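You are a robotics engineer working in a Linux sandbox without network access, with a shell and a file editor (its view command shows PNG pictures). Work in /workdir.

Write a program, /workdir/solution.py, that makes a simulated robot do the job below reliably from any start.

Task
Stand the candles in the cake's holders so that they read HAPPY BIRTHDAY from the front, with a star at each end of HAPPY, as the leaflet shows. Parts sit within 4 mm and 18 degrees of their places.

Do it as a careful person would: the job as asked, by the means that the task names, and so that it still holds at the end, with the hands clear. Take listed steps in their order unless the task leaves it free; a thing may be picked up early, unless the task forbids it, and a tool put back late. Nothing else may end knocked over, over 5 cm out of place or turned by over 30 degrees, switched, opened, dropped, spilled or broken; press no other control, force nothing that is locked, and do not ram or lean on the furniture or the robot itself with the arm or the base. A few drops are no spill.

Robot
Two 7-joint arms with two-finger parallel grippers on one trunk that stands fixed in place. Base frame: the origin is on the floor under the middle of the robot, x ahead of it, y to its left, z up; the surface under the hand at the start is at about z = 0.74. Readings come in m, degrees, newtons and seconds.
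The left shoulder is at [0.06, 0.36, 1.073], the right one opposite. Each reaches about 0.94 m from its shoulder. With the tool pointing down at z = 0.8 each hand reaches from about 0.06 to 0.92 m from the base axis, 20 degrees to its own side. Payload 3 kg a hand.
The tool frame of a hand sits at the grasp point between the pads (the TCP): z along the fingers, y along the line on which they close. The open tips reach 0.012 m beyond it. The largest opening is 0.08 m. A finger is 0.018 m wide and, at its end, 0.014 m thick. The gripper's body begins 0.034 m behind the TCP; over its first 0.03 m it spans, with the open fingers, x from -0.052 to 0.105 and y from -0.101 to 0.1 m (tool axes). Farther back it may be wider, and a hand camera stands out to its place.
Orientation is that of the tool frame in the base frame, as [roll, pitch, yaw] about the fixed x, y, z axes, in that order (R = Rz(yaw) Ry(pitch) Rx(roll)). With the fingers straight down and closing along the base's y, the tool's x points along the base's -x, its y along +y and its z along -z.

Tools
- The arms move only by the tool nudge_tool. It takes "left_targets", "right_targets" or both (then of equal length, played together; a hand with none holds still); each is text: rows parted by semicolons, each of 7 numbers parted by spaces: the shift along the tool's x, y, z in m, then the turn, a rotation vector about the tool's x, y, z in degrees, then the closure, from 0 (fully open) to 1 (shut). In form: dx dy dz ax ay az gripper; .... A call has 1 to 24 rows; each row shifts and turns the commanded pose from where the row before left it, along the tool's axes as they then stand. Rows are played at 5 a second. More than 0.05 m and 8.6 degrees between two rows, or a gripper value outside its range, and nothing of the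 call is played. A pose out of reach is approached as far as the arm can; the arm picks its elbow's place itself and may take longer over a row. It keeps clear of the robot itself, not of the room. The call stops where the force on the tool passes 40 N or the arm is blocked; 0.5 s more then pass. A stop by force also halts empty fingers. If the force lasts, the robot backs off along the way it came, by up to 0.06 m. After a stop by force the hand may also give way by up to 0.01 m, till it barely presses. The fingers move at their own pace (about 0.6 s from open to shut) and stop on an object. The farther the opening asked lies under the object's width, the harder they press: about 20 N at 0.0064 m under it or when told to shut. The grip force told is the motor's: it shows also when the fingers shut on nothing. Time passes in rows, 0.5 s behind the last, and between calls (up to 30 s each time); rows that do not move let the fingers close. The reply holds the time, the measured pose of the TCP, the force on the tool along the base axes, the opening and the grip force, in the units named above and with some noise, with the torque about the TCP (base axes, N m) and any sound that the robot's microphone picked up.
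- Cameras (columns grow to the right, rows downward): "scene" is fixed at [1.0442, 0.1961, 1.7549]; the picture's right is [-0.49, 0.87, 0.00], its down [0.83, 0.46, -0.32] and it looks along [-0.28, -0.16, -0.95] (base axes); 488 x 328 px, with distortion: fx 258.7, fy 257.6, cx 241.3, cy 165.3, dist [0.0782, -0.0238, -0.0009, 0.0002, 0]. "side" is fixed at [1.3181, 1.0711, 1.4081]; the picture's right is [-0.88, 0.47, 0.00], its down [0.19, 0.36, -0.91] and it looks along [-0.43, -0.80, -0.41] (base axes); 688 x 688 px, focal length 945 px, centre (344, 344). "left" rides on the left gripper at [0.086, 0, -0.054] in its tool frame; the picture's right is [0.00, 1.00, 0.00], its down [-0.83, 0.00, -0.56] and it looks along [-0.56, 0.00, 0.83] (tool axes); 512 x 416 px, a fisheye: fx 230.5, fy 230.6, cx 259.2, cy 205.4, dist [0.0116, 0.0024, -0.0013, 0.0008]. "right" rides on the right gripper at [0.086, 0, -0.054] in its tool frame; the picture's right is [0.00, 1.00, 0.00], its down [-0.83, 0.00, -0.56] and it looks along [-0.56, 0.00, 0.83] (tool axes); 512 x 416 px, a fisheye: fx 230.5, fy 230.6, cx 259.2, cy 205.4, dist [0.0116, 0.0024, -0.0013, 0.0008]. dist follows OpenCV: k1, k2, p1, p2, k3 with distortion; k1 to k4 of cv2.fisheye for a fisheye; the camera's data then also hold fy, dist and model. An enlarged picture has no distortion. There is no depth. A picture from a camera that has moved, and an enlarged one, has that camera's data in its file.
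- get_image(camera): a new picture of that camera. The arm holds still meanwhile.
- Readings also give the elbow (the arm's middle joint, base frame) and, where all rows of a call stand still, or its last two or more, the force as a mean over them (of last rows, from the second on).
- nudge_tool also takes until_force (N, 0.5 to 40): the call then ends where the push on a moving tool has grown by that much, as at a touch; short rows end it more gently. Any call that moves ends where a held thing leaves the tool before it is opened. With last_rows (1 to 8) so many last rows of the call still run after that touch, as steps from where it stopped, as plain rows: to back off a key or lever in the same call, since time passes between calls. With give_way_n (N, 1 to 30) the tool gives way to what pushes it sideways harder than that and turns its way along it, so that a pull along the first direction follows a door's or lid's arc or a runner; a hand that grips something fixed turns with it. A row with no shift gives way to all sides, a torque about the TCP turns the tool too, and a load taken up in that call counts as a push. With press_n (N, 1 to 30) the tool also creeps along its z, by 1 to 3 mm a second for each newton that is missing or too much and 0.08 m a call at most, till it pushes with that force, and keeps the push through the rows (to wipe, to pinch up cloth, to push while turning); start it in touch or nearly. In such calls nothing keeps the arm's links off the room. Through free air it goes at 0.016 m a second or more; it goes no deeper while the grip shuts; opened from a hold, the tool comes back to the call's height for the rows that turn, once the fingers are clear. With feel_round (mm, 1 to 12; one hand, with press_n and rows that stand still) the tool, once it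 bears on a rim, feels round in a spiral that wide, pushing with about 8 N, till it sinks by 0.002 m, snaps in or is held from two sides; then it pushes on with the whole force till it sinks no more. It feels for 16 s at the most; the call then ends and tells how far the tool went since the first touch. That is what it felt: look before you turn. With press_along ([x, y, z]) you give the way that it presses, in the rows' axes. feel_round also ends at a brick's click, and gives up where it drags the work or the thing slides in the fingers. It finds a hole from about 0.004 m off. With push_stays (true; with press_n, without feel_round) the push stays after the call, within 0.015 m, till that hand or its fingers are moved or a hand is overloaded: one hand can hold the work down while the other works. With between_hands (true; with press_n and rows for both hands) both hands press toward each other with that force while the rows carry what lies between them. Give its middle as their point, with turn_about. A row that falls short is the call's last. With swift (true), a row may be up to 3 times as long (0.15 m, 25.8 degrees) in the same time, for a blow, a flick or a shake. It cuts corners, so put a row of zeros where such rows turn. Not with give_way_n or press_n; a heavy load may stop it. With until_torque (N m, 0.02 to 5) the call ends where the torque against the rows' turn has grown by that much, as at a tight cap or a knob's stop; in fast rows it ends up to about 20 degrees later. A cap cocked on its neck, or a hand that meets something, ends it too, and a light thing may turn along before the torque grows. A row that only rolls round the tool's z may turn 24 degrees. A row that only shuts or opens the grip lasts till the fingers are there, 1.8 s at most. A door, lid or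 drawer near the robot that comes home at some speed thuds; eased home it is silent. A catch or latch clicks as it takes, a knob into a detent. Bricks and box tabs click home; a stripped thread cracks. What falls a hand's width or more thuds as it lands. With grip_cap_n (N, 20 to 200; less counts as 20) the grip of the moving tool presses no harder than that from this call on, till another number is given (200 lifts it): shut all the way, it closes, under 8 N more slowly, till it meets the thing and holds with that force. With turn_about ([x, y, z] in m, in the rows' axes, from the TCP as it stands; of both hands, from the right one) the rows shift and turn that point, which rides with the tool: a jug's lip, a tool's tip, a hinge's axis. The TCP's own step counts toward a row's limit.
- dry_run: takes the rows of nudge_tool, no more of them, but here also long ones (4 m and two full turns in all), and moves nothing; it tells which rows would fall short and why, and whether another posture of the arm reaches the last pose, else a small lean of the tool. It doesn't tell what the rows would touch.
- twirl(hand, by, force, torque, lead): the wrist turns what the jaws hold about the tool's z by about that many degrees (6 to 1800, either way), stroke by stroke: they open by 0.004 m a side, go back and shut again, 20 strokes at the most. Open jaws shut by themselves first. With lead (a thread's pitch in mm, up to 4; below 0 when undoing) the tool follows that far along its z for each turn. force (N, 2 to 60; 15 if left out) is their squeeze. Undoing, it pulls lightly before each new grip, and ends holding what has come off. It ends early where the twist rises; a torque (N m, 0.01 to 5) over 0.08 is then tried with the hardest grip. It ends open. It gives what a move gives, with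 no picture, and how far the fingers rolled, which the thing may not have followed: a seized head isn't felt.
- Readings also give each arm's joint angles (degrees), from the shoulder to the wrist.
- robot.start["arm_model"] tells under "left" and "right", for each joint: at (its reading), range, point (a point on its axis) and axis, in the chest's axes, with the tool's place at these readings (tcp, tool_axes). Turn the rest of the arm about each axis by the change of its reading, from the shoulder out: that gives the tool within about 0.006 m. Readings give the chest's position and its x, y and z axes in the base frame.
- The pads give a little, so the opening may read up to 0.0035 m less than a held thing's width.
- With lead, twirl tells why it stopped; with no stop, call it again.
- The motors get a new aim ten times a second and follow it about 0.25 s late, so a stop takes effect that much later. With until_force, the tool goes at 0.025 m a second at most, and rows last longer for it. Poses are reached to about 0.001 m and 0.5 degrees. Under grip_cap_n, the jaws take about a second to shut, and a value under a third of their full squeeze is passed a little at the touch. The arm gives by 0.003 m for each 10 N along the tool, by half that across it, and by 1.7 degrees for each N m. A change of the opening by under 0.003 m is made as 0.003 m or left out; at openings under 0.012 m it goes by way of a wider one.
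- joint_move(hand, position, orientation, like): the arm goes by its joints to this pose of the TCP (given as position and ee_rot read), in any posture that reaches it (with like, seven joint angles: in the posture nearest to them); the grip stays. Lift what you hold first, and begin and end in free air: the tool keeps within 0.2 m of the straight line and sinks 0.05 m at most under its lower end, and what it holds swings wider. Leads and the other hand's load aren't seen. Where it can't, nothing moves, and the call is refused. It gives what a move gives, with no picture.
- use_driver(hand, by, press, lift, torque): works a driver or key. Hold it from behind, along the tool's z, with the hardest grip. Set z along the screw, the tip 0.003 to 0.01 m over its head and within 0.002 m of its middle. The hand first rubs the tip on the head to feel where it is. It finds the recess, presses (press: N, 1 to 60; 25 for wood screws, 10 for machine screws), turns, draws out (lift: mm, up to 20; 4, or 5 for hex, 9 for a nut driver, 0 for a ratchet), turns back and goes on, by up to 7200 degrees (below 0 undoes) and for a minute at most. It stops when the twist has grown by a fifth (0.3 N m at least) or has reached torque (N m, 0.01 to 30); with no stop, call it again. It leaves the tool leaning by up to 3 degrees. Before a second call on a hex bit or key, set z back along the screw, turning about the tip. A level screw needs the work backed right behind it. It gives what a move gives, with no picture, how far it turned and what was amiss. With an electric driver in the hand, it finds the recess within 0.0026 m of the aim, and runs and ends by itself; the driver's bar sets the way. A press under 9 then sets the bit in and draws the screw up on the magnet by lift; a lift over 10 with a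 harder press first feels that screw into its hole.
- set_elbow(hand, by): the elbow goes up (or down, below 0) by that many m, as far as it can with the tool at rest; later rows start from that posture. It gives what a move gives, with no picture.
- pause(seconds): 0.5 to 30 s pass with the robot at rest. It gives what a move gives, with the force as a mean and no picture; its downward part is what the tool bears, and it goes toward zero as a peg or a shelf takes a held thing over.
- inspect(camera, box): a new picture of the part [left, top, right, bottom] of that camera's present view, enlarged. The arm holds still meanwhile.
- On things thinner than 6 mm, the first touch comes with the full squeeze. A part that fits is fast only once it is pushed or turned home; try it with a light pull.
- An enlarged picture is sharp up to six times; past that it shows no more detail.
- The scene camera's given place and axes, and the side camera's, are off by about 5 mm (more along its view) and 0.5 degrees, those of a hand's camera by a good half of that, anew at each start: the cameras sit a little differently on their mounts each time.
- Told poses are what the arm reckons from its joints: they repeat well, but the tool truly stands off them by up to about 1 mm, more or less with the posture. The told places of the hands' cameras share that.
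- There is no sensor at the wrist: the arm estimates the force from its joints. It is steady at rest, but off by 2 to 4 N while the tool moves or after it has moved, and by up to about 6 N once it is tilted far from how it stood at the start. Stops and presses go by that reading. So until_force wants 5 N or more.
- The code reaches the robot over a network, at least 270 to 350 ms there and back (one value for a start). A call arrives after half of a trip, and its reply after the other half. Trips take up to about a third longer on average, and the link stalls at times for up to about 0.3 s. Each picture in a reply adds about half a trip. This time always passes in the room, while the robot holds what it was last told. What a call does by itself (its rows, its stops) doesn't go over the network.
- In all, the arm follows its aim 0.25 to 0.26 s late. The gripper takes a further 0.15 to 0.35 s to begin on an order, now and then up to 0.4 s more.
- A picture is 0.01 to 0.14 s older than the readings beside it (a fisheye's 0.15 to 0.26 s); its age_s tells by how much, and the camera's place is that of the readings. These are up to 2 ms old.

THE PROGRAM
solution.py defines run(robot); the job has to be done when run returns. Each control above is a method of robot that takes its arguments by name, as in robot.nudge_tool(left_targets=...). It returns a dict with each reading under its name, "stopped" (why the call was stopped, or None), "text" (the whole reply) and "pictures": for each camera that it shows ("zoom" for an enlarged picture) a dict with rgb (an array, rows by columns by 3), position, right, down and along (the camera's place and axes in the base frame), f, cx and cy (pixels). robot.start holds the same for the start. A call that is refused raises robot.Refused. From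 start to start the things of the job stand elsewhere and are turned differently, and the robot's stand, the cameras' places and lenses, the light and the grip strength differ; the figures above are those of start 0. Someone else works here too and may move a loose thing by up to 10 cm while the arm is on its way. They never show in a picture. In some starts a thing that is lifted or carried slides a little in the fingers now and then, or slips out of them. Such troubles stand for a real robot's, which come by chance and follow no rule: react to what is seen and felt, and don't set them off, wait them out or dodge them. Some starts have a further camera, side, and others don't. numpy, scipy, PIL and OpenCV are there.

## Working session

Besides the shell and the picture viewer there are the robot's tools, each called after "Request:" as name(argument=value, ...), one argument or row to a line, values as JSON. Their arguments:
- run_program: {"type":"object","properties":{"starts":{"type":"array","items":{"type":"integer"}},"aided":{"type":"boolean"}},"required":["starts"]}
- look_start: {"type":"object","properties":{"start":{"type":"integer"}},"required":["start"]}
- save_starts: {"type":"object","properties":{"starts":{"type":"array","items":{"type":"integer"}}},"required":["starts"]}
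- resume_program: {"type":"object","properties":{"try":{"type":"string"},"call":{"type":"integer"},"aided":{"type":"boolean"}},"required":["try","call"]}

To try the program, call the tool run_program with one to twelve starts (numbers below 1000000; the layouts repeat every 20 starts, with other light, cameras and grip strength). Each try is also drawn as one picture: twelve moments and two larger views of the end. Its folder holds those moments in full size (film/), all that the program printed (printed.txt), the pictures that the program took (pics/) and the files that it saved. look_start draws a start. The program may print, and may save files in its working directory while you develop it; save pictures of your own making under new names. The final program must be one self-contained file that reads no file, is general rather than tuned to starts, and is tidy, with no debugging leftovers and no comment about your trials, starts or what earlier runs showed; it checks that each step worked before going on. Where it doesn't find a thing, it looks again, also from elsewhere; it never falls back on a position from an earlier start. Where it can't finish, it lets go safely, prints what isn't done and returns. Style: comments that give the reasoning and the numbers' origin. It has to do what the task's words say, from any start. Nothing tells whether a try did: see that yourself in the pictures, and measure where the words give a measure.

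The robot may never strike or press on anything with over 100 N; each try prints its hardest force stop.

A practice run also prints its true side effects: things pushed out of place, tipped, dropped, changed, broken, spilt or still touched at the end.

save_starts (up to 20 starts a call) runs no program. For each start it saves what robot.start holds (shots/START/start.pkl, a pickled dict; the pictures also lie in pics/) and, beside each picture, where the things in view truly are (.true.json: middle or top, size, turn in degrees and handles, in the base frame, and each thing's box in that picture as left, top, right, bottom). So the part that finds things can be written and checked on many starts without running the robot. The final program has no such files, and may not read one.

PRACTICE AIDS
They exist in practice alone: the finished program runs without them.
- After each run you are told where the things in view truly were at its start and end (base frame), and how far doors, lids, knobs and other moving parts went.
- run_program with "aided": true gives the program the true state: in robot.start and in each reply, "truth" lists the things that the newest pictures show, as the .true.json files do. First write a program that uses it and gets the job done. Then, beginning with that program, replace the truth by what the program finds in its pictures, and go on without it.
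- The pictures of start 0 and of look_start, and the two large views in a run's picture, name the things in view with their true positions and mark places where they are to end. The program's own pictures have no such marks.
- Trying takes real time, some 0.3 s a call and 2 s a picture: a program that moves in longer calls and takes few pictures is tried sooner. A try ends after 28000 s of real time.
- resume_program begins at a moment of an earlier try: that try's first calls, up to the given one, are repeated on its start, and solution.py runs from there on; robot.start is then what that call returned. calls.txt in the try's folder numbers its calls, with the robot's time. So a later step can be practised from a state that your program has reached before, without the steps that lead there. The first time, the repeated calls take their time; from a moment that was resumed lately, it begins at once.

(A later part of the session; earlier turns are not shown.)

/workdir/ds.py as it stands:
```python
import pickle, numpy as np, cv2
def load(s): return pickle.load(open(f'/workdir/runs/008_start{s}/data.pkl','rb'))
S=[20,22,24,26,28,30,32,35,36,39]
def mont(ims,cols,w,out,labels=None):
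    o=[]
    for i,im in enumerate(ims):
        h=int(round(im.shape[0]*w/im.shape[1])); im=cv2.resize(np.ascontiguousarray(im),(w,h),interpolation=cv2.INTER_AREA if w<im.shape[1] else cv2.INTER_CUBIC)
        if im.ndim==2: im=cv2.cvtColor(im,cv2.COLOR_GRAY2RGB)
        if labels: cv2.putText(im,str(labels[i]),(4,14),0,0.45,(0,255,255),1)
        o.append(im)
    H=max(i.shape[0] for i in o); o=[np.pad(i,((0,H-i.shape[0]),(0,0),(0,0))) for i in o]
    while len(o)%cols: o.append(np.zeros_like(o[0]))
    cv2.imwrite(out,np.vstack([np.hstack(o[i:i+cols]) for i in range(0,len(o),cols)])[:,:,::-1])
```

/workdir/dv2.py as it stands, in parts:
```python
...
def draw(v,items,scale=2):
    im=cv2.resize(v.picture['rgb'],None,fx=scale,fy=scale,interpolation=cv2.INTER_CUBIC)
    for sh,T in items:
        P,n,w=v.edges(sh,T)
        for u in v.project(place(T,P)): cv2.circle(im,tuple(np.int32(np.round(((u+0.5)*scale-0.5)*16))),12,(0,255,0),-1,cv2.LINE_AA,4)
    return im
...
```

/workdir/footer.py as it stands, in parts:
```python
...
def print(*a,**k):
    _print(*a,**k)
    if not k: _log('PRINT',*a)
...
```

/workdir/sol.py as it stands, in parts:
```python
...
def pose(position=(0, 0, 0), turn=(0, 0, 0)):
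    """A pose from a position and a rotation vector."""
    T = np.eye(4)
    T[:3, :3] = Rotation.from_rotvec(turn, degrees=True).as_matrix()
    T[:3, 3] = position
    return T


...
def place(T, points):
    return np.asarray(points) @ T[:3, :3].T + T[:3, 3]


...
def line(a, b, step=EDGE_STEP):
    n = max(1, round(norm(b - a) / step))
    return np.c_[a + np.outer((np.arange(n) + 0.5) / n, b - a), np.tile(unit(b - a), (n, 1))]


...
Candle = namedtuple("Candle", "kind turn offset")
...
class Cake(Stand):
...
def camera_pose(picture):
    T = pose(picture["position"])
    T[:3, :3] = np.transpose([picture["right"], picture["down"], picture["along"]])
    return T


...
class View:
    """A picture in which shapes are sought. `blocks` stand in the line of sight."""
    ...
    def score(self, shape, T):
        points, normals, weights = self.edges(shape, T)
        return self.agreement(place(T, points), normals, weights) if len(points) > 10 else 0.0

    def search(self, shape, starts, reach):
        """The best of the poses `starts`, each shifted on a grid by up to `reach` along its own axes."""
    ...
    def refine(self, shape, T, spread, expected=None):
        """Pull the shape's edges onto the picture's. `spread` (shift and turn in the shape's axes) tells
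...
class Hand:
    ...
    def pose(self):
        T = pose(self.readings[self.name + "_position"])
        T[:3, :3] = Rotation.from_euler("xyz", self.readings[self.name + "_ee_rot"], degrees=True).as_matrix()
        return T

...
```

```bash
cd /workdir; head -c 9000 runs/009_start41/log.txt; echo ...; grep -n -E "PRINT|read|cake |STOP|end|LEG" runs/009_start41/log.txt | cut -c1-330 | tail -n +8 | head -70
```

```text
  30.7 c13 cake True 0.38 [627.3 0.6 818.0 0.0 0.0 2.4]
  52.7 c22 calib left [-3.0 -0.9 2.2 0.2 -0.1 0.0] cake [-4.0 0.9 0.0 0.0 0.0 -0.1]
  74.6 c31 calib right [-1.4 0.7 -3.9 0.1 0.3 -0.1] cake [-0.9 -0.2 0.0 0.0 0.0 -0.2]
  83.5 c34 read Cake True [623.9 2.5 818.0 0.0 0.0 2.2] 0.32 {} pic 12
  95.5 c37 read Rack True [610.6 257.9 766.0 0.0 0.0 0.1] 0.60 {0: 'P 0.5 -0', 1: 'R 0.6 -0', 2: 'A 0.6 -0', 3: 'B 0.5 -1', 4: '* 0.6 -0', 5: 'Y 0.6 -0', 6: 'H 0.4 0'} pic 13
 106.3 c40 read Rack True [609.5 -254.9 766.0 0.0 0.0 -0.1] 0.53 {0: 'Y 0.8 0', 1: 'H 0.7 0', 2: 'I 0.6 0', 3: 'D 0.8 -0', 4: 'T 0.7 0', 5: 'A 0.8 1', 6: 'P 0.7 1', 7: '* 1.0 0'} pic 14
 106.3 c40 LEG ('H', 'right', 'R1', 'C1', 0, 0.0)
 114.2 c43   find H 0.48 [-0.5 0.1 0.0 0.0 0.0 -0.1] err [-1.1  1.4  0. ] yaw -0.1 pic 15
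 118.4 c45   creep True [-0.4 0.8 -0.4 -0.1 -0.3 -0.0] F [-0.3, 0.5, 0.4] str 0.4455 elb [0.2751, -0.351, 1.3181]
 123.1 c48   creep True [0.1 0.1 0.4 -0.1 -0.0 0.0] F [0.0, 0.8, -0.8] str 0.4411 elb [0.2592, -0.351, 1.3311]
 126.0 c50   stand 0.36 rival 0.27 [-1.7 -1.3 0.0 0.0 0.0 -0.0]
 126.0 c51   grip slid 0.39 firm 0.52 [-0.6 0.0 0.8 -0.4 0.2 0.1] err [-0.6  0.5  1.1] yaw 0.3 w 0.0078
 129.9 c53   stand 0.38 rival 0.30 [0.5 0.1 0.0 0.0 0.0 -0.1]
 129.9 c54   grip slid 0.53 firm 0.53 [0.3 -0.1 0.1 -0.1 0.0 0.1] err [-1.   0.9  0.9] yaw 0.3 w 0.0078
 134.2 c55   creep True [-0.1 -0.4 0.2 -0.0 -0.1 -0.0] F [-0.9, 1.1, 1.2] str 0.5236 elb [0.2759, -0.282, 1.305]
 137.6 c58   find H 0.54 [-0.2 0.8 0.0 0.0 0.0 -0.4] err [-1.2  1.   0. ] yaw -0.4 pic 20
 137.6 c58 LEG ('A', 'left', 'R5', 'C2', 0, 0.0)
 150.9 c63   find A 0.54 [1.3 -1.0 0.0 0.0 0.0 -1.0] err [1.  0.2 0. ] yaw -0.4 pic 21
 155.3 c65   creep True [-0.2 -0.3 0.3 0.3 -0.1 0.1] F [1.4, 0.0, 2.2] str 0.6994 elb [0.2961, 0.139, 1.1169]
 158.9 c67   creep True [-0.0 -0.4 -0.8 0.0 0.0 0.0] F [0.1, -1.4, 0.9] str 0.6975 elb [0.295, 0.1421, 1.1339]
 161.7 c69   stand 0.42 rival 0.40 [0.4 0.2 0.0 0.0 0.0 0.1]
 161.7 c70   grip slid 0.62 firm 0.62 [0.1 -0.1 0.5 0.3 0.1 0.1] err [-0.   0.4  0.5] yaw 0.1 w 0.0078
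 165.5 c72   stand 0.42 rival 0.42 [0.3 -0.1 0.0 0.0 0.0 0.1]
 165.5 c73   grip slid 0.54 firm 0.58 [0.2 0.3 -0.1 -0.1 0.0 -0.0] err [0.5 0.2 1.1] yaw -0.5 w 0.0078
 169.8 c74   creep True [-0.1 -0.1 0.0 -0.1 0.0 0.1] F [0.5, -0.7, 1.8] str 0.5741 elb [0.294, 0.252, 1.273]
 173.2 c77   find A 0.63 [0.0 -0.3 0.0 0.0 0.0 -0.0] err [ 0.7 -0.1  0. ] yaw 0.3 pic 26
 173.2 c77 LEG ('P', 'right', 'R6', 'C3', 0, 0.0)
 181.1 c80   find P 0.66 [-0.7 0.3 0.0 0.0 0.0 -0.9] err [-1.1  1.3  0. ] yaw -0.3 pic 27
 185.5 c82   creep True [0.6 0.3 0.0 0.0 -0.0 0.1] F [-0.3, 1.0, 0.9] str 0.5104 elb [0.303, -0.3291, 1.2891]
 192.6 c87   creep True [-0.7 -0.1 0.1 -0.0 -0.0 0.0] F [-0.1, 1.1, -2.0] str 0.5069 elb [0.2909, -0.331, 1.3019]
 195.7 c89   stand 0.39 rival 0.30 [-1.4 -0.1 0.0 0.0 0.0 -0.2]
 195.7 c90   grip slid 0.37 firm 0.08 [-0.5 16.4 -10.8 18.5 0.3 -0.9] err [ -1.1  13.  -12. ] yaw -0.4 w 0.0078
 199.5 c92   stand 0.37 rival 0.28 [0.5 -0.1 0.0 0.0 0.0 0.0]
 199.5 c93   grip slid 0.50 firm 0.42 [0.2 -5.2 11.1 5.7 0.1 -0.4] err [-0.9  2.7 -4.6] yaw -1.2 w 0.0078
 207.3 c97   creep True [0.0 -0.5 -0.3 0.2 -0.1 -0.1] F [0.6, 1.0, 0.0] str 0.6064 elb [0.279, -0.2051, 1.2589]
 210.8 c100   find P 0.64 [0.2 -7.1 0.0 0.0 0.0 0.3] err [-0.9  0.9  0. ] yaw -0.5 pic 32
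 210.8 c100 LEG ('P', 'left', 'C3', 'C3', 0, 0.0)
 219.4 c103   find P 0.54 [1.8 -8.2 0.0 0.0 0.0 0.6] err [ 0.8 -0.   0. ] yaw 0.0 pic 33
 223.9 c105   creep True [-0.2 -0.1 0.8 0.2 0.1 -0.2] F [0.2, -0.2, 1.7] str 0.5619 elb [0.2919, 0.26, 1.2799]
 230.1 c109   creep True [-0.1 -0.2 -0.1 -0.0 -0.0 0.0] F [0.7, -0.5, 0.4] str 0.5612 elb [0.282, 0.2641, 1.2921]
 232.0 c111   stand 0.42 rival 0.36 [0.5 0.4 0.0 0.0 0.0 0.1]
 232.0 c112   grip slid 0.56 firm 0.56 [0.1 0.0 0.4 -0.2 0.1 0.1] err [0.5 0.1 0.3] yaw 0.3 w 0.0078
 235.7 c114   stand 0.43 rival 0.43 [0.5 -0.3 0.0 0.0 0.0 -0.0]
 235.7 c115   grip slid 0.54 firm 0.54 [0.1 -0.0 0.3 -0.0 0.1 0.0] err [0.5 0.1 0.8] yaw 0.3 w 0.0078
 241.0 c117   creep True [-0.4 0.2 0.6 -0.1 -0.1 -0.1] F [1.6, -0.9, 1.9] str 0.5558 elb [0.2891, 0.264, 1.286]
 244.2 c120   find P 0.53 [0.3 -0.5 0.0 0.0 0.0 0.2] err [0.9 0.5 0. ] yaw 0.4 pic 38
 244.2 c120 LEG ('P', 'left', 'L0', 'C4', 0, 0.0)
 247.9 c122   find P 0.58 [-0.4 -2.0 0.0 0.0 0.0 0.2] err [ 0.2 -0.1  0. ] yaw 0.1 pic 39
 252.4 c124   creep True [-0.7 0.4 -0.1 0.0 0.0 -0.3] F [0.2, -0.3, 1.7] str 0.4086 elb [0.2592, 0.3369, 1.3308]
 258.9 c128   creep True [-0.2 -0.3 0.1 0.0 -0.0 0.0] F [1.2, -1.4, -0.5] str 0.4046 elb [0.241, 0.34, 1.3442]
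 261.9 c130   stand 0.40 rival 0.32 [-0.5 -0.0 0.0 0.0 0.0 0.0]
 261.9 c131   grip slid 0.48 firm 0.57 [-0.4 0.2 0.7 -0.2 -0.0 0.2] err [0.2 0.2 0.6] yaw 0.5 w 0.0078
 265.9 c133   stand 0.40 rival 0.34 [0.4 0.1 0.0 0.0 0.0 -0.0]
 265.9 c134   grip slid 0.34 firm 0.55 [0.8 0.3 0.2 -0.1 0.0 -0.0] err [0.1 0.5 0.2] yaw -0.0 w 0.0078
 272.7 c137   creep True [-0.1 -0.1 0.5 0.1 -0.1 0.2] F [0.7, -0.5, 0.2] str 0.5391 elb [0.285, 0.2779, 1.2951]
 275.9 c140   find P 0.56 [-0.1 -0.4 0.0 0.0 0.0 -0.2] err [ 0.3 -0.2  0. ] yaw 0.0 pic 44
 275.9 c140 LEG ('Y', 'right', 'R0', 'C5', 0, 0.0)
 283.3 c143   find Y 0.52 [-0.9 0.4 0.0 0.0 0.0 -0.3] err [-1.5  1.8  0. ] yaw 0.1 pic 45
 287.6 c145   creep True [0.2 0.3 0.8 -0.1 -0.3 -0.1] F [-0.7, 1.5, 0.3] str 0.3927 elb [0.25, -0.334, 1.337]
 294.8 c150   creep True [-0.2 0.3 -0.3 -0.0 0.0 -0.0] F [-0.7, 1.5, -0.8] str 0.3876 elb [0.2289, -0.3351, 1.3523]
 298.6 c152   stand 0.38 rival 0.31 [-1.4 -0.1 0.0 0.0 0.0 -0.2]
 298.6 c153   grip slid 0.50 firm 0.49 [-0.5 -0.2 0.4 0.1 0.3 0.3] err [-0.6  1.4  0.4] yaw 0.2 w 0.0078
 302.3 c155   stand 0.37 rival 0.37 [0.3 -0.1 0.0 0.0 0.0 0.1]
 302.3 c156   grip slid 0.50 firm 0.50 [-0.0 -0.0 0.0 0.2 0.1 -0.0] err [-1.3  1.  -0. ] yaw 0.3 w 0.0078
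 306.7 c157   creep True [-0.2 0.3 0.3 -0.1 0.0 -0.1] F [-0.7, 3.3, 0.8] str 0.5898 elb [0.2791, -0.2149, 1.2669]
 309.9 c160   find Y 0.57 [-0.3 0.6 0.0 0.0 0.0 -0.3] err [-1.3  0.6  0. ] yaw -0.1 pic 50
 309.9 c160 LEG ('*', 'right', 'R7', 'C0', 0, 0.0)
 313.9 c162   find * 0.57 [-1.5 0.8 0.0 0.0 0.0 -0.1] err [-0.9  0.7  0. ] yaw -0.1 pic 51
 318.1 c164   creep True [0.1 -0.3 -0.1 0.2 0.1 -0.0] F [-1.0, 1.1, 0.5] str 0.5617 elb [0.323, -0.3131, 1.2609]
 321.7 c166   creep True [0.0 -0.1 -0.2 -0.0 -0.0 0.0] F [-0.2, 0.2, -1.0] str 0.5586 elb [0.3129, -0.3148, 1.2751]
 324.3 c168   stand 0.33 rival 0.30 [0.2 -0.1 0.0 0.0 0.0 -0.0]
 324.3 c169   grip slid 0.58 firm 0.58 [-0.3 -0.2 0.3 -0.4 0.1 -0.0] err [-1.6  0.8  0.7] yaw -0.2 w 0.0078
 328.0 c171   stand 0.33 rival 0.22 [-0.0 0.0 0.0 0.0 0.0 -0.1]
 328.0 c172   grip slid 0.60 firm 0.60 [-0.4 0.1 0.2 -0.1 0.1 -0.1] err [-1.2  1.2  0.3] yaw 0.2 w 0.0078
 335.5 c176   creep True [-0.2 0.8 0.6 0.1 0.1 0.3] F [-1.5, 2.1, 0.8] str 0.5101 elb [0.265, -0.2809, 1.314]
 338.7 c179   find * 0.54 [-0.4 0.7 0.0 0.0 0.0 -0.4] err [-1.7  0.8  0. ] yaw -0.4 pic 56
 338.7 c179 LEG ('*', 'left', 'L4', 'C6', 0, 0.0)
 345.7 c182   find * 0.56 [-0.3 -1.7 0.0 0.0 0.0 0.3] err [0.2 0.2 0. ] yaw 0.1 pic 57
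 350.1 c184   creep True [0.1 0.6 0.7 -0.2 0.3 -0.1] F [0.2, -0.4, 2.2] str 0.3941 elb [0.2539, 0.3608, 1.3351]
 357.2 c189   creep True [0.1 0.6 -0.3 0.0 -0.0 -0.1] F [1.0, -1.4, 1.8] str 0.3904 elb [0.235, 0.3621, 1.3491]
 360.3 c191   stand 0.37 rival 0.31 [0.3 0.1 0.0 0.0 0.0 0.2]
 360.3 c192   grip slid 0.55 firm 0.58 [-0.2 -0.0 0.2 -0.0 0.0 0.1] err [-0.2 -0.3  0.3] yaw 0.1 w 0.0078
 364.0 c194   stand 0.35 rival 0.26 [0.6 0.2 0.0 0.0 0.0 0.1]
 364.0 c195   grip slid 0.59 firm 0.58 [0.5 0.2 0.2 0.0 0.1 0.1] err [0.1 0.2 1.1] yaw 0.2 w 0.0078
 368.2 c196   creep True [-0.5 0.3 0.3 -0.0 -0.2 0.1] F [2.3, -1.6, 1.7] str 0.5054 elb [0.274, 0.305, 1.3131]
 371.4 c199   find * 0.51 [-0.1 -0.7 0.0 0.0 0.0 -0.1] err [-0.2  0.5  0. ] yaw 0.2 pic 62
 371.4 c199 LEG ('B', 'left', 'L3', 'C7', 0, 0.0)
 374.9 c201   find B 0.59 [-0.3 -1.6 0.0 0.0 0.0 0.5] err [0.3 0.4 0. ] yaw 0.1 pic 63
 379.1 c203   creep True [0.9 -0.4 -0.2 -0.3 0.0 -0.2] F [1.2, 0.1, 1.0] str 0.5636 elb [0.329, 0.347, 1.257]
 386.5 c208   creep True [0.5 -0.2 -0.8 0.0 -0.0 0.0] F [0.7, -0.6, 0.7] str 0.5596 elb [0.3191, 0.348, 1.2709]
 390.2 c210   stand 0.41 rival 0.33 [-0.2 0.1 0.0 0.0 0.0 0.0]
 390.2 c211   grip slid 0.48 firm 0.59 [0.4 0.5 0.5 -0.3 0.1 0.0] err [-0.   0.3  0.7] yaw 0.3 w 0.0078
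 393.8 c213   stand 0.45 rival 0.42 [0.0 -0.2 0.0 0.0 0.0 0.0]
 393.8 c214   grip slid 0.59 firm 0.59 [-0.2 -0.2 0.2 0.0 0.1 0.1] err [-0.1  0.2  1. ] yaw 0.3 w 0.0078
 401.4 c218   creep True [-0.4 0.5 0.2 0.2 0.1 -0.0] F [0.7, -0.7, 0.9] str 0.6693 elb [0.3229, 0.203, 1.187]
 404.4 c221   find B 0.58 [0.6 -0.7 0.0 0.0 0.0 0.2] err [0.2 0.3 0. ] yaw 0.5 pic 68
 404.4 c221 LEG ('I', 'right', 'R2', 'C8', 0, 0.0)
 412.5 c224   find I 0.53 [-1.2 0.9 0.0 0.0 0.0 0.2] err [-1.7  0.9  0. ] yaw 0.1 pic 69
 417.0 c226   creep True [-0.2 0.1 0.0 0.2 0.1 0.1] F [-0.8, 0.4, 0.2] str 0.4978 elb [0.297, -0.3331, 1.29...
17: 137.6 c58 LEG ('A', 'left', 'R5', 'C2', 0, 0.0)
27: 173.2 c77 LEG ('P', 'right', 'R6', 'C3', 0, 0.0)
37: 210.8 c100 LEG ('P', 'left', 'C3', 'C3', 0, 0.0)
47: 244.2 c120 LEG ('P', 'left', 'L0', 'C4', 0, 0.0)
57: 275.9 c140 LEG ('Y', 'right', 'R0', 'C5', 0, 0.0)
67: 309.9 c160 LEG ('*', 'right', 'R7', 'C0', 0, 0.0)
77: 338.7 c179 LEG ('*', 'left', 'L4', 'C6', 0, 0.0)
87: 371.4 c199 LEG ('B', 'left', 'L3', 'C7', 0, 0.0)
97: 404.4 c221 LEG ('I', 'right', 'R2', 'C8', 0, 0.0)
107: 435.7 c239 LEG ('R', 'left', 'L1', 'C9', 0, 0.0)
113: 460.0 c253 PRINT Looking again: the cake or the rack isn't where it was seen
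120: 505.9 c276 cake True 0.35 [622.1 1.7 818.0 0.0 0.0 2.1]
121: 515.0 c279 read Cake True [623.6 2.4 818.0 0.0 0.0 2.1] 0.29 {0: '* 0.5 0', 1: 'H 0.6 -0', 2: 'A 0.7 0', 3: 'P 0.5 -0', 4: 'P 0.2 0', 5: 'Y 0.2 -0', 6: '* 0.4 -0', 7: 'B 0.5 0', 8: 'I 0.4 0'} pic 87
122: 530.1 c282 read Rack True [610.6 258.0 766.0 0.0 0.0 0.0] 0.61 {2: 'A 0.6 -0', 5: 'Y 0.7 0', 6: 'H 0.5 0'} pic 88
123: 541.0 c285 read Rack True [608.8 -254.6 766.0 0.0 0.0 -0.0] 0.54 {3: 'D 0.9 -0', 4: 'T 0.6 0', 5: 'R 1.0 0'} pic 89
124: 541.0 c285 LEG ('R', 'left', 'R5', 'C9', 0, 0.0)
134: 581.9 c309 LEG ('T', 'left', 'R4', 'C10', 0, 0.0)
144: 607.8 c325 LEG ('H', 'left', 'L6', 'C11', 0, 0.0)
150: 630.9 c339 PRINT Looking again: the cake or the rack isn't where it was seen
157: 681.5 c365 cake True 0.38 [623.7 0.9 818.0 0.0 0.0 2.4]
158: 690.5 c368 read Cake True [623.9 2.4 818.0 0.0 0.0 2.1] 0.29 {0: '* 0.6 0', 1: 'H 0.6 -0', 2: 'A 0.7 0', 3: 'P 0.6 -0', 4: 'P 0.2 0', 5: 'Y 0.3 -0', 6: '* 0.4 -0', 7: 'B 0.7 0', 8: 'I 0.5 0', 9: 'R 0.4 0', 10: 'T 0.2 -0'} pic 114
159: 706.0 c371 read Rack True [610.6 258.0 766.0 0.0 0.0 0.1] 0.62 {2: 'A 0.7 -0', 5: 'Y 0.6 -0'} pic 115
160: 716.9 c374 read Rack True [608.7 -254.5 766.0 0.0 0.0 -0.1] 0.56 {3: 'D 0.9 0', 4: 'H 0.6 0'} pic 116
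161: 716.9 c374 LEG ('H', 'left', 'R4', 'C11', 0, 0.0)
167: 747.9 c390 PRINT Looking again: the cake or the rack isn't where it was seen
174: 795.8 c414 cake True 0.34 [622.3 1.3 818.0 0.0 0.0 2.1]
175: 804.8 c417 read Cake True [624.0 2.8 818.0 0.0 0.0 2.1] 0.28 {0: '* 0.6 0', 1: 'H 0.7 -0', 2: 'A 0.8 0', 3: 'P 0.6 -0', 4: 'P 0.1 0', 5: 'Y 0.3 -0', 6: '* 0.4 -0', 7: 'B 0.8 0', 8: 'I 0.6 0', 9: 'R 0.5 0', 10: 'T 0.2 -0'} pic 129
176: 819.7 c420 read Rack True [610.9 257.9 766.0 0.0 0.0 0.0] 0.62 {2: 'A 0.4 -0', 5: 'Y 0.5 -0'} pic 130
177: 830.5 c423 read Rack True [608.8 -254.6 766.0 0.0 0.0 -0.0] 0.56 {3: 'D 0.8 -0', 4: 'H 0.9 0'} pic 131
178: 830.5 c423 LEG ('H', 'left', 'R4', 'C11', 0, 0.0)
184: 860.8 c439 PRINT Looking again: the cake or the rack isn't where it was seen
191: 906.8 c462 cake True 0.33 [621.6 1.3 818.0 0.0 0.0 2.1]
192: 915.8 c465 read Cake True [623.9 2.6 818.0 0.0 0.0 2.1] 0.29 {0: '* 0.5 0', 1: 'H 0.7 -0', 2: 'A 0.8 0', 3: 'P 0.6 0', 4: 'P 0.1 0', 5: 'Y 0.3 -0', 6: '* 0.5 -0', 7: 'B 0.7 1', 8: 'I 0.5 0', 9: 'R 0.4 0', 10: 'T 0.3 -0'} pic 144
193: 930.6 c468 read Rack True [610.5 257.5 766.0 0.0 0.0 0.1] 0.61 {2: 'A 0.8 -0', 5: 'Y 0.7 0'} pic 145
194: 941.4 c471 read Rack True [609.4 -253.8 766.0 0.0 0.0 -0.4] 0.56 {3: 'D 0.9 0', 4: 'H 0.8 0'} pic 146
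195: 941.4 c471 LEG ('H', 'left', 'R4', 'C11', 0, 0.0)
201: 968.3 c484 PRINT Looking again: the cake or the rack isn't where it was seen
208:1017.9 c510 cake True 0.33 [621.9 1.5 818.0 0.0 0.0 2.1]
209:1026.7 c513 read Cake True [623.6 2.8 818.0 0.0 0.0 2.1] 0.28 {0: '* 0.5 0', 1: 'H 0.6 -0', 2: 'A 0.7 1', 3: 'P 0.6 0', 4: 'P 0.2 0', 5: 'Y 0.3 -0', 6: '* 0.4 -0', 7: 'B 0.6 0', 8: 'I 0.4 0', 9: 'R 0.4 0', 10: 'T 0.2 -0'} pic 159
210:1041.7 c516 read Rack True [610.6 257.8 766.0 0.0 0.0 0.1] 0.60 {2: 'A 0.8 -0', 5: 'Y 0.8 -0'} pic 160
211:1052.4 c519 read Rack True [609.6 -254.0 766.0 0.0 0.0 -0.4] 0.55 {3: 'D 1.0 -0', 4: 'H 0.7 0'} pic 161
212:1052.4 c519 LEG ('H', 'left', 'R4', 'C11', 0, 0.0)
218:1082.8 c535 PRINT Looking again: the cake or the rack isn't where it was seen
225:1132.7 c561 cake True 0.34 [621.9 1.4 818.0 0.0 0.0 2.2]
226:1141.6 c564 read Cake True [623.3 2.4 818.0 0.0 0.0 2.2] 0.29 {0: '* 0.5 0', 1: 'H 0.7 -0', 2: 'A 0.7 0', 3: 'P 0.6 -0', 4: 'P 0.1 0', 5: 'Y 0.3 -0', 6: '* 0.4 -0', 7: 'B 0.6 0', 8: 'I 0.4 0', 9: 'R 0.3 0', 10: 'T 0.3 -0'} pic 174
227:1156.4 c567 read Rack True [610.6 257.6 766.0 0.0 0.0 0.1] 0.61 {2: 'A 0.8 -0', 5: 'Y 0.7 -0'} pic 175
228:1167.2 c570 read Rack True [609.3 -253.6 766.0 0.0 0.0 -0.4] 0.57 {3: 'D 0.9 -0', 4: 'H 1.0 -0'} pic 176
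229:1167.2 c570 LEG ('D', 'right', 'R3', 'C12', 0, 0.0)
239:1203.4 c592 LEG ('A', 'left', 'L2', 'C13', 0, 0.0)
247:1235.7 c610    STOPPED stopped in row 10 (left hand): the force on the tool changed by as much as was asked; the commanded pose now lies on the row's line, as far along as the tool got [0.6, -0.2, 2.9] [0.3, 1.5, -0.1]
250:1242.1 c615 LEG ('A', 'left', 'C13', 'C13', 0, 0.0)
260:1265.2 c631 LEG ('Y', 'left', 'L5', 'C14', 0, 0.0)
270:1293.5 c650 LEG None
271:1320.7 c662 cake True 0.33 [621.4 4.7 818.0 0.0 0.0 2.5]
272:1329.6 c665 read Cake True [612.0 5.5 818.0 0.0 0.0 2.5] 0.26 {} pic 204
273:1343.8 c668 read Rack True [610.7 257.3 766.0 0.0 0.0 0.1] 0.60 {} pic 205
274:1354.9 c671 read Rack True [609.4 -255.9 766.0 0.0 0.0 -0.3] 0.52 {4: 'H 1.2 -0'} pic 206
275:1410.7 c689 cake False 0.04 False
276:1461.4 c707 cake False 0.03 False
277:1461.4 c707 LEG ('H', 'left', 'R4', 'C1', 0, 0.0)
281:1482.5 c718 PRINT Looking again: the cake or the rack isn't where it was seen
288:1559.4 c751 cake False 0.08 False
289:1611.2 c769 cake False 0.03 False
290:1662.9 c787 cake False 0.04 False
291:1662.9 c787 LEG ('H', 'left', 'R4', 'C1', 0, 0.0)
295:1686.0 c800 PRINT Looking again: the cake or the rack isn't where it was seen
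302:1763.9 c833 cake False 0.08 False
303:1815.6 c851 cake False 0.02 False
304:1866.4 c869 cake False 0.04 False
305:1866.4 c869 LEG ('H', 'left', 'R4', 'C1', 0, 0.0)
```

View /workdir/runs/009_start41/film.png

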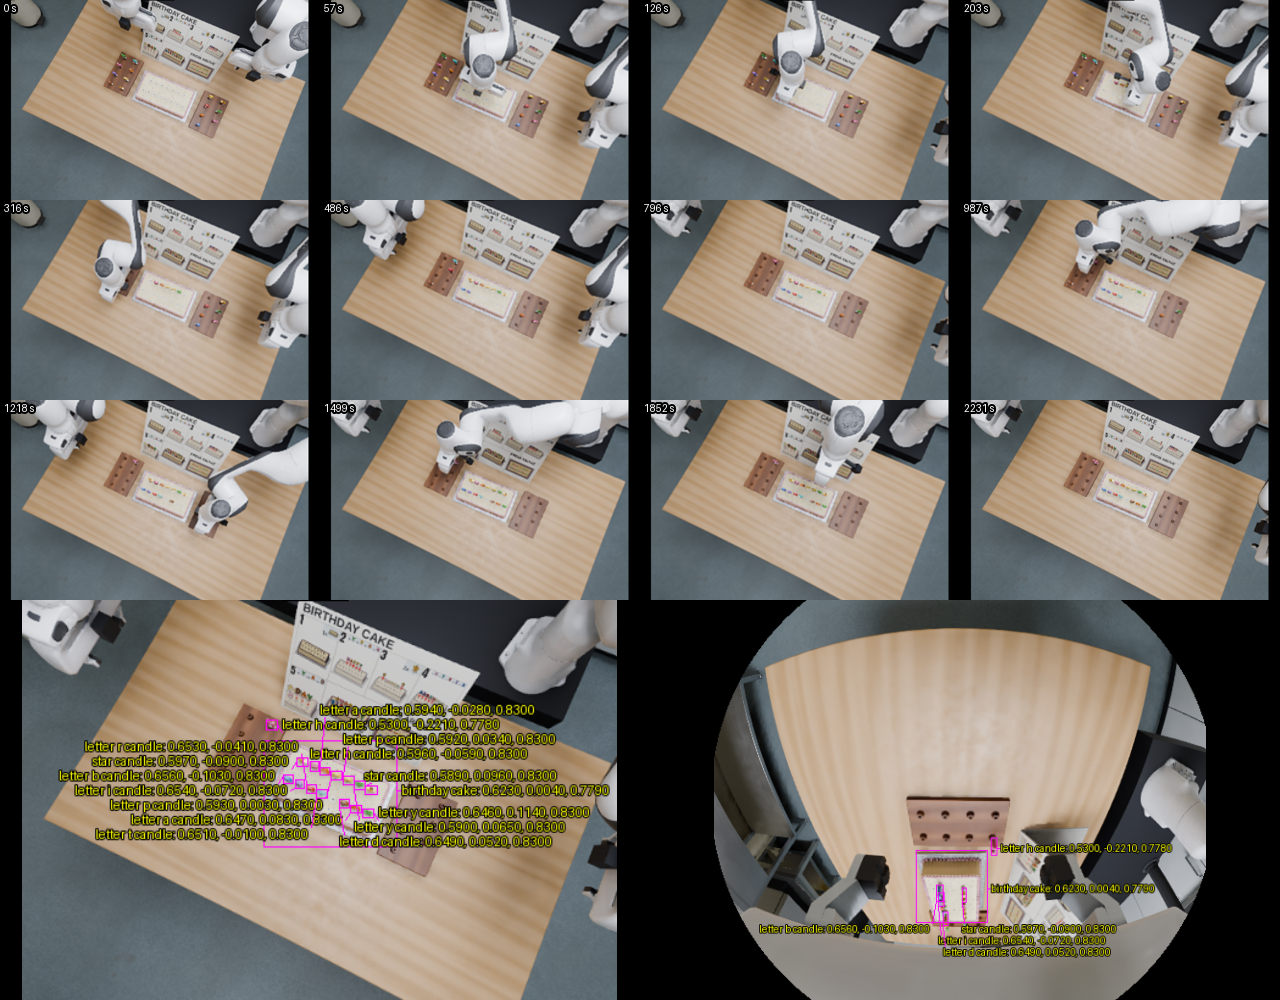

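```bash
cd /workdir; sed -n 239,262p runs/009_start41/log.txt | cut -c1-220; cat >> dv2.py <<'EOF'
def views(run): return pickle.load(open(f'/workdir/runs/{run}/views.pkl','rb'))
def mk(d,blocks=None): return View(d['pic'],inv(camera_pose(d['pic']))@d['camera'],d['blocks'] if blocks is None else blocks)
def stands(d):
    o=[]
    for name,T,holds in d['stands']:
        st={'Cake':Cake,'Rack':Rack}[name](T); st.holds={n:Candle(*c) for n,c in holds.items()}; o.append(st)
    return o
EOF
cat > u2.py <<'EOF'
from dv2 import *
V=views('009_start41'); D=[d for d in V if d['call'] in (80,90,93,100,103,112)]
for d in D:
    t=min([t for t in d['truth'] if 'candle' in t['name']],key=lambda t:norm(np.array(t['centre'])-d['pose'][:3,3])); print(d['call'],t,d['pose'][:3,3])
mont([d['pic']['rgb'] for d in D],3,430,'my/a.png',[d['call'] for d in D])
EOF
python u2.py
```

```text
1203.4 c592 LEG ('A', 'left', 'L2', 'C13', 0, 0.0)
1214.0 c596   find A 0.62 [-0.2 -1.4 0.0 0.0 0.0 0.5] err [0.5 0.2 0. ] yaw 0.4 pic 183
1218.3 c598   creep True [0.4 0.1 -0.7 -0.1 0.0 -0.1] F [0.7, 0.3, 2.7] str 0.5117 elb [0.313, 0.3781, 1.2791]
1225.5 c603   creep True [0.4 -0.2 0.2 0.0 -0.0 0.0] F [0.7, 0.4, 0.6] str 0.5093 elb [0.3009, 0.3781, 1.2929]
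1228.1 c605   stand 0.36 rival 0.25 [1.3 0.1 0.0 0.0 0.0 0.2]
1228.1 c606   grip slid 0.53 firm 0.30 [0.7 -1.6 2.3 -12.2 -0.3 -0.1] err [0.2 0.6 2.2] yaw -0.3 w 0.0078
1231.7 c608   stand 0.33 rival 0.17 [-0.2 -0.3 0.0 0.0 0.0 0.0]
1231.7 c609   grip slid 0.55 firm 0.55 [-0.6 -0.1 -0.2 -0.2 -0.0 0.2] err [0.5 0.9 2.2] yaw -0.4 w 0.0078
1235.7 c610    STOPPED stopped in row 10 (left hand): the force on the tool changed by as much as was asked; the commanded pose now lies on the row's line, as far along as the tool got [0.6, -0.2, 2.9] [0.3, 1.5, -0.1]
1238.6 c612   creep True [0.0 -0.5 0.9 -0.1 0.2 -0.4] F [1.4, -6.5, 2.3] str 0.5888 elb [0.319, 0.295, 1.2609]
1242.1 c615   find A 0.65 [-0.2 3.4 0.0 0.0 0.0 0.3] err [0.8 0.1 0. ] yaw 0.6 pic 188
1242.1 c615 LEG ('A', 'left', 'C13', 'C13', 0, 0.0)
1244.6 c617   find A 0.59 [-0.2 3.6 0.0 0.0 0.0 0.3] err [0.7 0.3 0. ] yaw 0.9 pic 189
1248.8 c619   creep True [-0.2 0.0 0.1 -0.2 -0.3 -0.0] F [1.5, -0.2, 1.8] str 0.5623 elb [0.316, 0.3238, 1.2728]
1252.2 c621   creep True [0.2 0.4 0.1 0.0 -0.0 -0.0] F [1.2, -0.8, 0.9] str 0.5610 elb [0.3071, 0.326, 1.284]
1254.0 c623   stand 0.36 rival 0.25 [-0.4 3.8 0.0 0.0 0.0 0.3]
1254.0 c624   grip slid 0.58 firm 0.59 [0.2 0.1 0.4 0.2 -0.0 -0.0] err [ 0.3 -0.1  0.3] yaw 0.4 w 0.0078
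1257.6 c626   stand 0.36 rival 0.23 [0.1 -0.1 0.0 0.0 0.0 -0.1]
1257.6 c627   grip slid 0.63 firm 0.61 [0.2 0.4 0.5 0.3 0.1 -0.0] err [0.8 0.5 0.2] yaw 0.2 w 0.0078
1261.7 c628   creep True [0.1 0.1 -0.1 -0.2 0.2 -0.4] F [1.0, -1.2, 2.0] str 0.5606 elb [0.314, 0.3239, 1.2761]
1265.2 c631   find A 0.59 [-0.0 -0.4 0.0 0.0 0.0 0.3] err [0.4 0.  0. ] yaw -0.3 pic 194
1265.2 c631 LEG ('Y', 'left', 'L5', 'C14', 0, 0.0)
1268.8 c633   find Y 0.55 [-0.1 -1.8 0.0 0.0 0.0 0.1] err [ 0.4 -0.2  0. ] yaw 0.2 pic 195
1273.0 c635   creep True [0.2 0.3 0.3 0.0 0.0 0.1] F [1.0, 0.2, 1.2] str 0.4469 elb [0.2812, 0.3979, 1.311]
80 {'name': 'letter p candle', 'centre': [0.637, -0.222, 0.778], 'size': [0.024, 0.008, 0.047], 'yaw': 90.0, 'tilt': 0, 'foot_top_z': [0.755, 0.801]} [ 0.6366 -0.2211  0.8287]
90 {'name': 'letter p candle', 'centre': [0.622, 0.001, 0.904], 'size': [0.024, 0.008, 0.047], 'yaw': 92.0, 'tilt': 0, 'foot_top_z': [0.88, 0.927]} [0.6218 0.0011 0.9147]
93 {'name': 'letter p candle', 'centre': [0.593, -0.009, 0.866], 'size': [0.024, 0.008, 0.047], 'yaw': 93.0, 'tilt': 19, 'foot_top_z': [0.84, 0.892]} [ 0.5923 -0.005   0.876 ]
100 {'name': 'letter p candle', 'centre': [0.594, -0.008, 0.83], 'size': [0.024, 0.008, 0.047], 'yaw': 93.0, 'tilt': 1, 'foot_top_z': [0.806, 0.853]} [0.5929 0.0028 0.8885]
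103 {'name': 'letter p candle', 'centre': [0.594, -0.008, 0.83], 'size': [0.024, 0.008, 0.047], 'yaw': 93.0, 'tilt': 1, 'foot_top_z': [0.806, 0.853]} [ 0.5927 -0.0011  0.8835]
112 {'name': 'letter p candle', 'centre': [0.621, 0.001, 0.903], 'size': [0.024, 0.008, 0.047], 'yaw': 92.0, 'tilt': 1, 'foot_top_z': [0.879, 0.926]} [0.6214 0.0013 0.9143]
```

View /workdir/my/a.png

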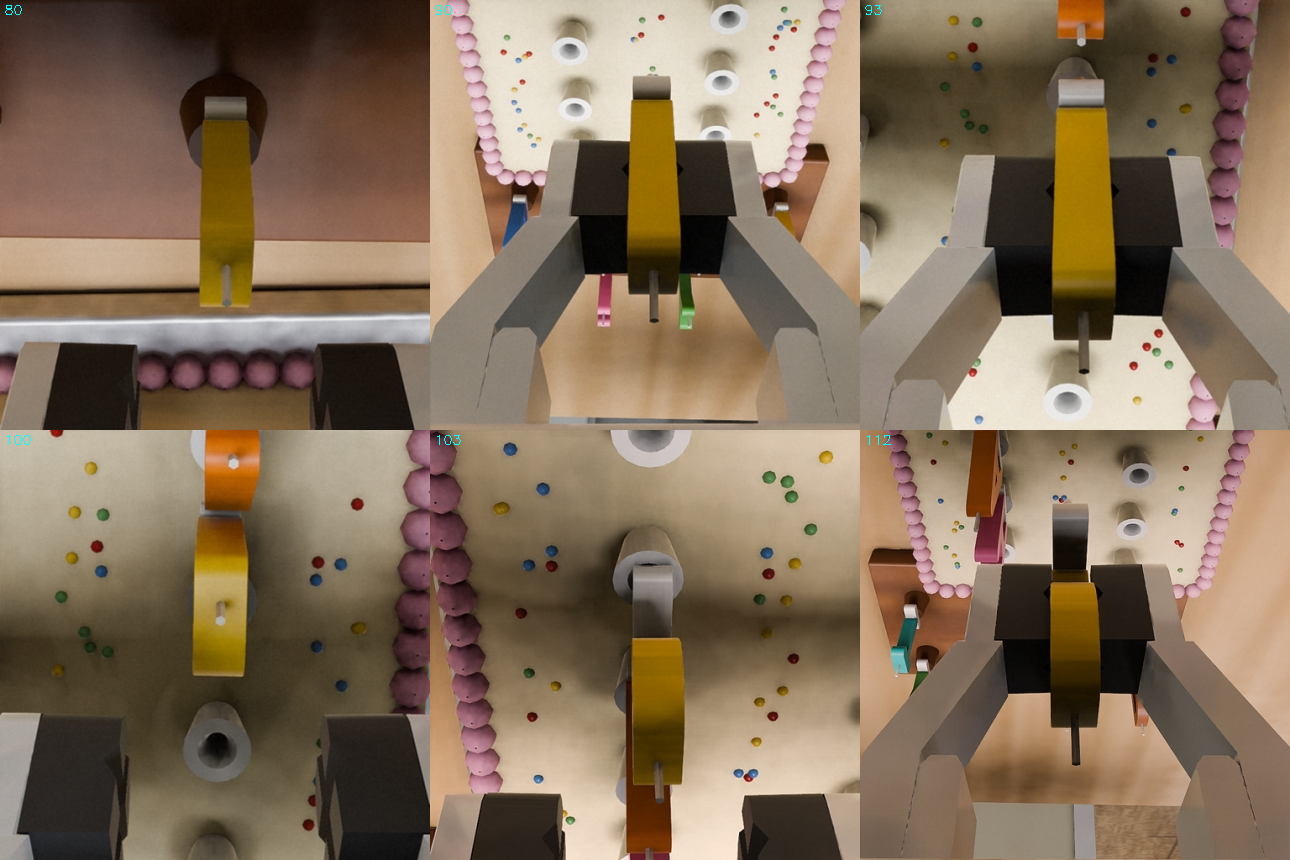

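```bash
cd /workdir; cat > u3.py <<'EOF'
from dv2 import *
V=views('009_start41'); D=[d for d in V if 655<d['call']<690]
print([(d['call'],d['hand'],d['size'],np.round(d['pose'][:3,3],2).tolist()) for d in D])
D=[d for d in V if d['call'] in (33,661,664,677,678,682)]
ims=[]
for d in D:
    v=mk(d); ck=Cake(pose((0.6237,0.0045,0.818),(0,0,2.5)) if d['call']>100 else pose((0.6239,0.0025,0.818),(0,0,2.2)))
    ims.append(draw(v,[(ck,v.refine(ck,ck.pose,(.003,.003,0,0,0,1)))]) if d['size'] else d['pic']['rgb'])
mont(ims,3,600,'my/a.png',[d['call'] for d in D])
EOF
python u3.py
```

```text
[(656, 'left', None, [0.62, 0.36, 1.07]), (657, 'right', None, [0.62, -0.36, 1.07]), (661, 'right', 0.34, [0.62, 0.0, 1.07]), (664, 'left', 0.29, [0.41, -0.0, 1.07]), (667, 'left', 0.29, [0.4, 0.26, 1.07]), (670, 'right', 0.29, [0.4, -0.25, 1.07]), (674, 'left', None, [0.52, 0.22, 1.07]), (675, 'right', None, [0.52, -0.22, 1.07]), (679, 'right', 0.34, [0.63, 0.0, 1.07]), (682, 'left', 0.34, [0.62, 0.08, 1.07]), (685, 'right', 0.34, [0.62, -0.03, 1.07]), (688, 'right', 0.34, [0.31, -0.05, 1.07])]
```

View /workdir/my/a.png

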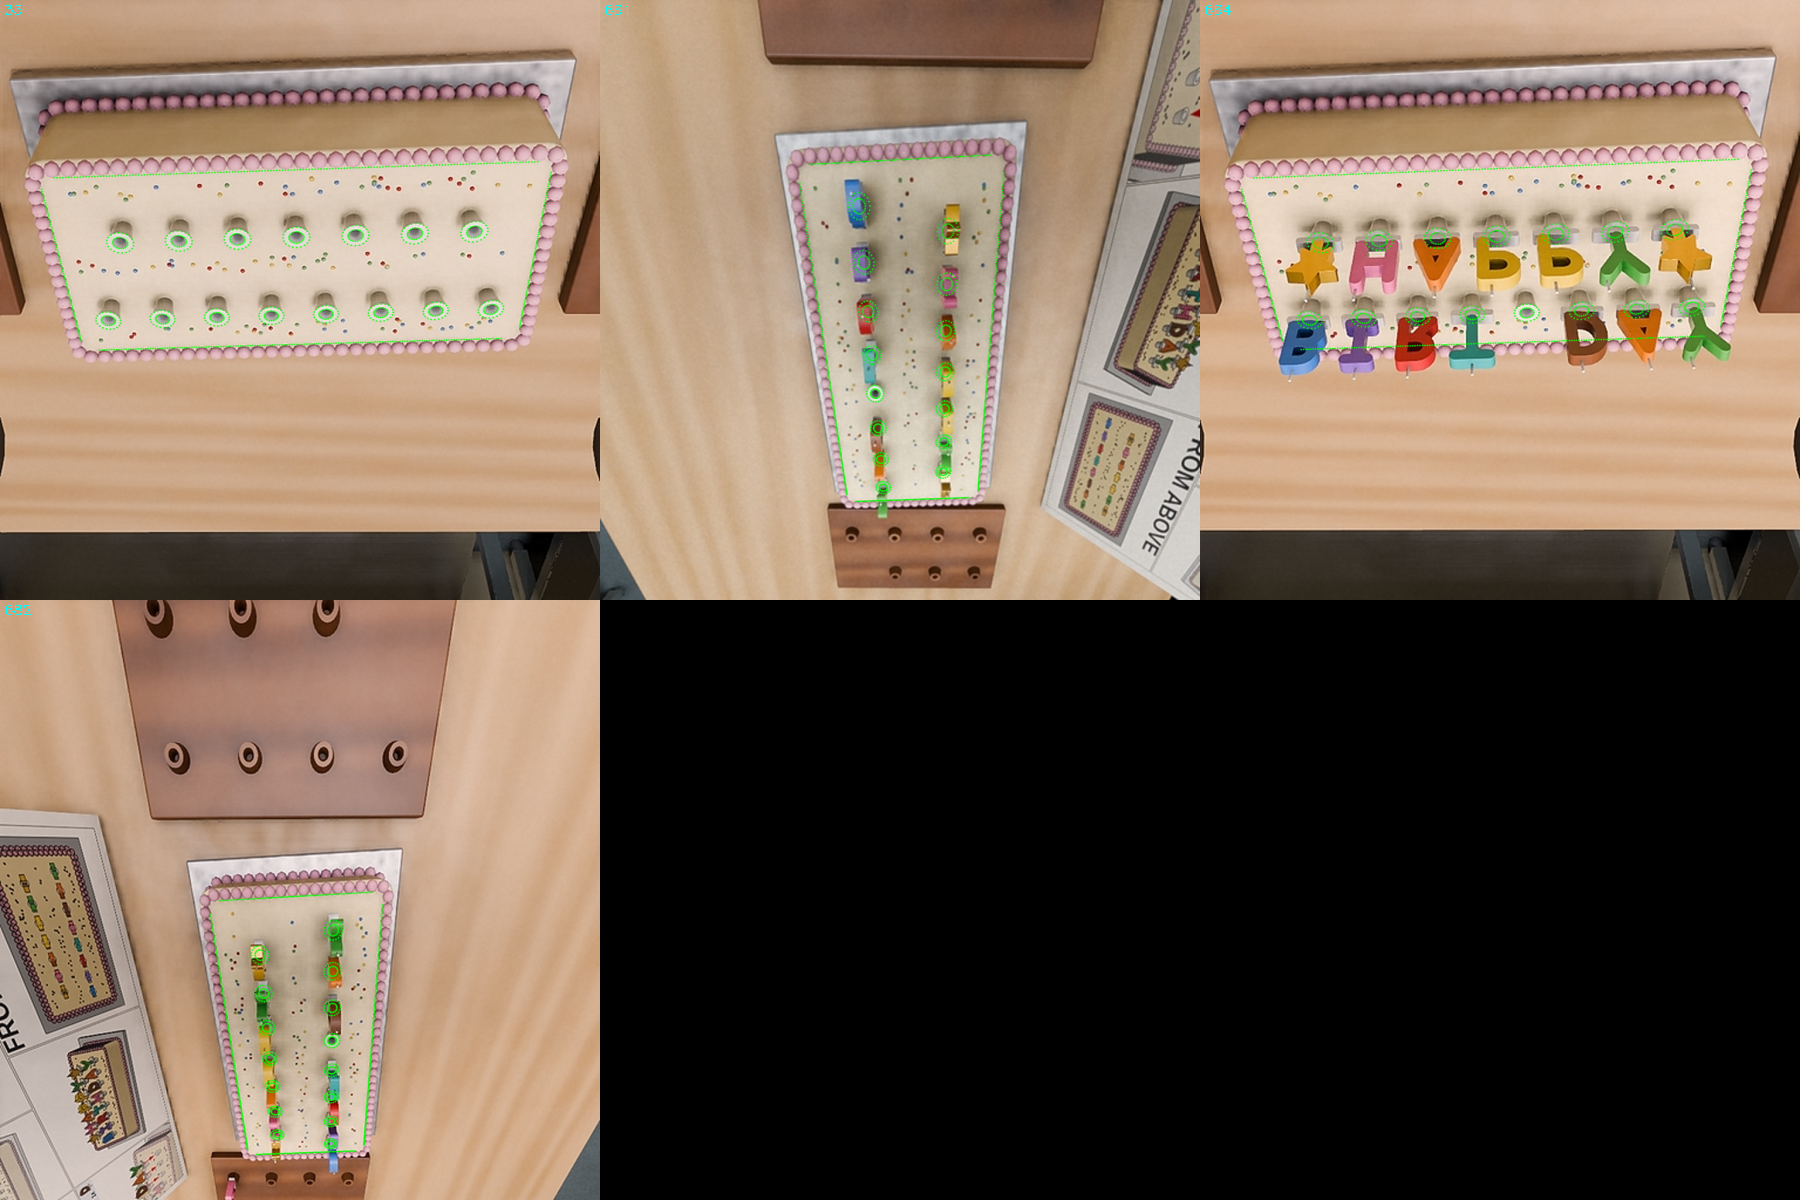

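```bash
cd /workdir; cat > u4.py <<'EOF'
from dv2 import *
V=views('009_start41')
print([t for t in V[3]['truth'] if 'cake' in t['name']])
class Lines:
    def __init__(s,rows): s.rows=np.vstack(rows)
    def edges(s,eye): return s.rows
# measure board outline: profile of edge strength as function of half-size for each visible side, at several z
for call,T0 in ((33,pose((0.6239,0.0025,0.818),(0,0,2.2))),(11,pose((0.6239,0.0025,0.818),(0,0,2.2)))):
    d=min([d for d in V if d['size']],key=lambda d:abs(d['call']-call)); v=mk(d); ck=Cake(T0); T=v.refine(ck,v.search(ck,[T0],(.008,.008,0)),(.003,.003,0,0,0,1)); print(d['call'],place(inv(T),v.eye))
    for z in (-0.078,-0.072,-0.070):
      for ax,sg in ((0,-1),(0,1),(1,-1),(1,1)):
        o=[]
        for h in np.arange(0.074,0.095,0.0005)+(0.065 if ax else 0):
            L=0.06 if ax else 0.12; a=np.array([0,0,z]);a[ax]=sg*h; e=np.eye(3)[1-ax]*L
            o.append((v.score(Lines([line(a-e,a+e,0.003)]),T),h))
        o=np.array(o); pk=[i for i in range(1,len(o)-1) if o[i,0]>max(o[i-1,0],o[i+1,0],0.4)]
        print('  z',z,'xy'[ax],sg,[(round(o[i,1]*1000,1),round(o[i,0],2)) for i in pk])
EOF
python u4.py | sed 's/np.float64//g'
```

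```text
[{'name': 'birthday cake', 'centre': [0.623, 0.001, 0.779], 'size': [0.316, 0.186, 0.078], 'yaw': 92.0, 'tilt': 0, 'foot_top_z': [0.74, 0.818]}]
33 [-0.29615763 -0.00302056  0.30445076]
  z -0.078 x -1 [((74.5), (0.41)), ((88.0), (0.8)), ((94.0), (0.7))]
  z -0.078 x 1 []
  z -0.078 y -1 []
  z -0.078 y 1 []
  z -0.072 x -1 [((78.0), (0.42)), ((91.0), (0.8))]
  z -0.072 x 1 []
  z -0.072 y -1 []
  z -0.072 y 1 []
  z -0.07 x -1 [((79.5), (0.42)), ((92.0), (0.79))]
  z -0.07 x 1 []
  z -0.07 y -1 []
  z -0.07 y 1 []
12 [0.00377913 0.08577635 0.3069    ]
  z -0.078 x -1 [((82.0), (0.42)), ((94.5), (0.65))]
  z -0.078 x 1 [((80.5), (0.43)), ((94.5), (0.64))]
  z -0.078 y -1 []
  z -0.078 y 1 [((151.5), (0.51)), ((159.0), (0.63))]
  z -0.072 x -1 [((80.5), (0.43)), ((93.0), (0.66))]
  z -0.072 x 1 [((79.0), (0.43)), ((93.0), (0.64))]
  z -0.072 y -1 []
  z -0.072 y 1 [((150.5), (0.51)), ((157.5), (0.64))]
  z -0.07 x -1 [((80.0), (0.43)), ((92.5), (0.66))]
  z -0.07 x 1 [((78.5), (0.43)), ((92.5), (0.64))]
  z -0.07 y -1 []
  z -0.07 y 1 [((150.5), (0.5)), ((157.5), (0.62))]
```

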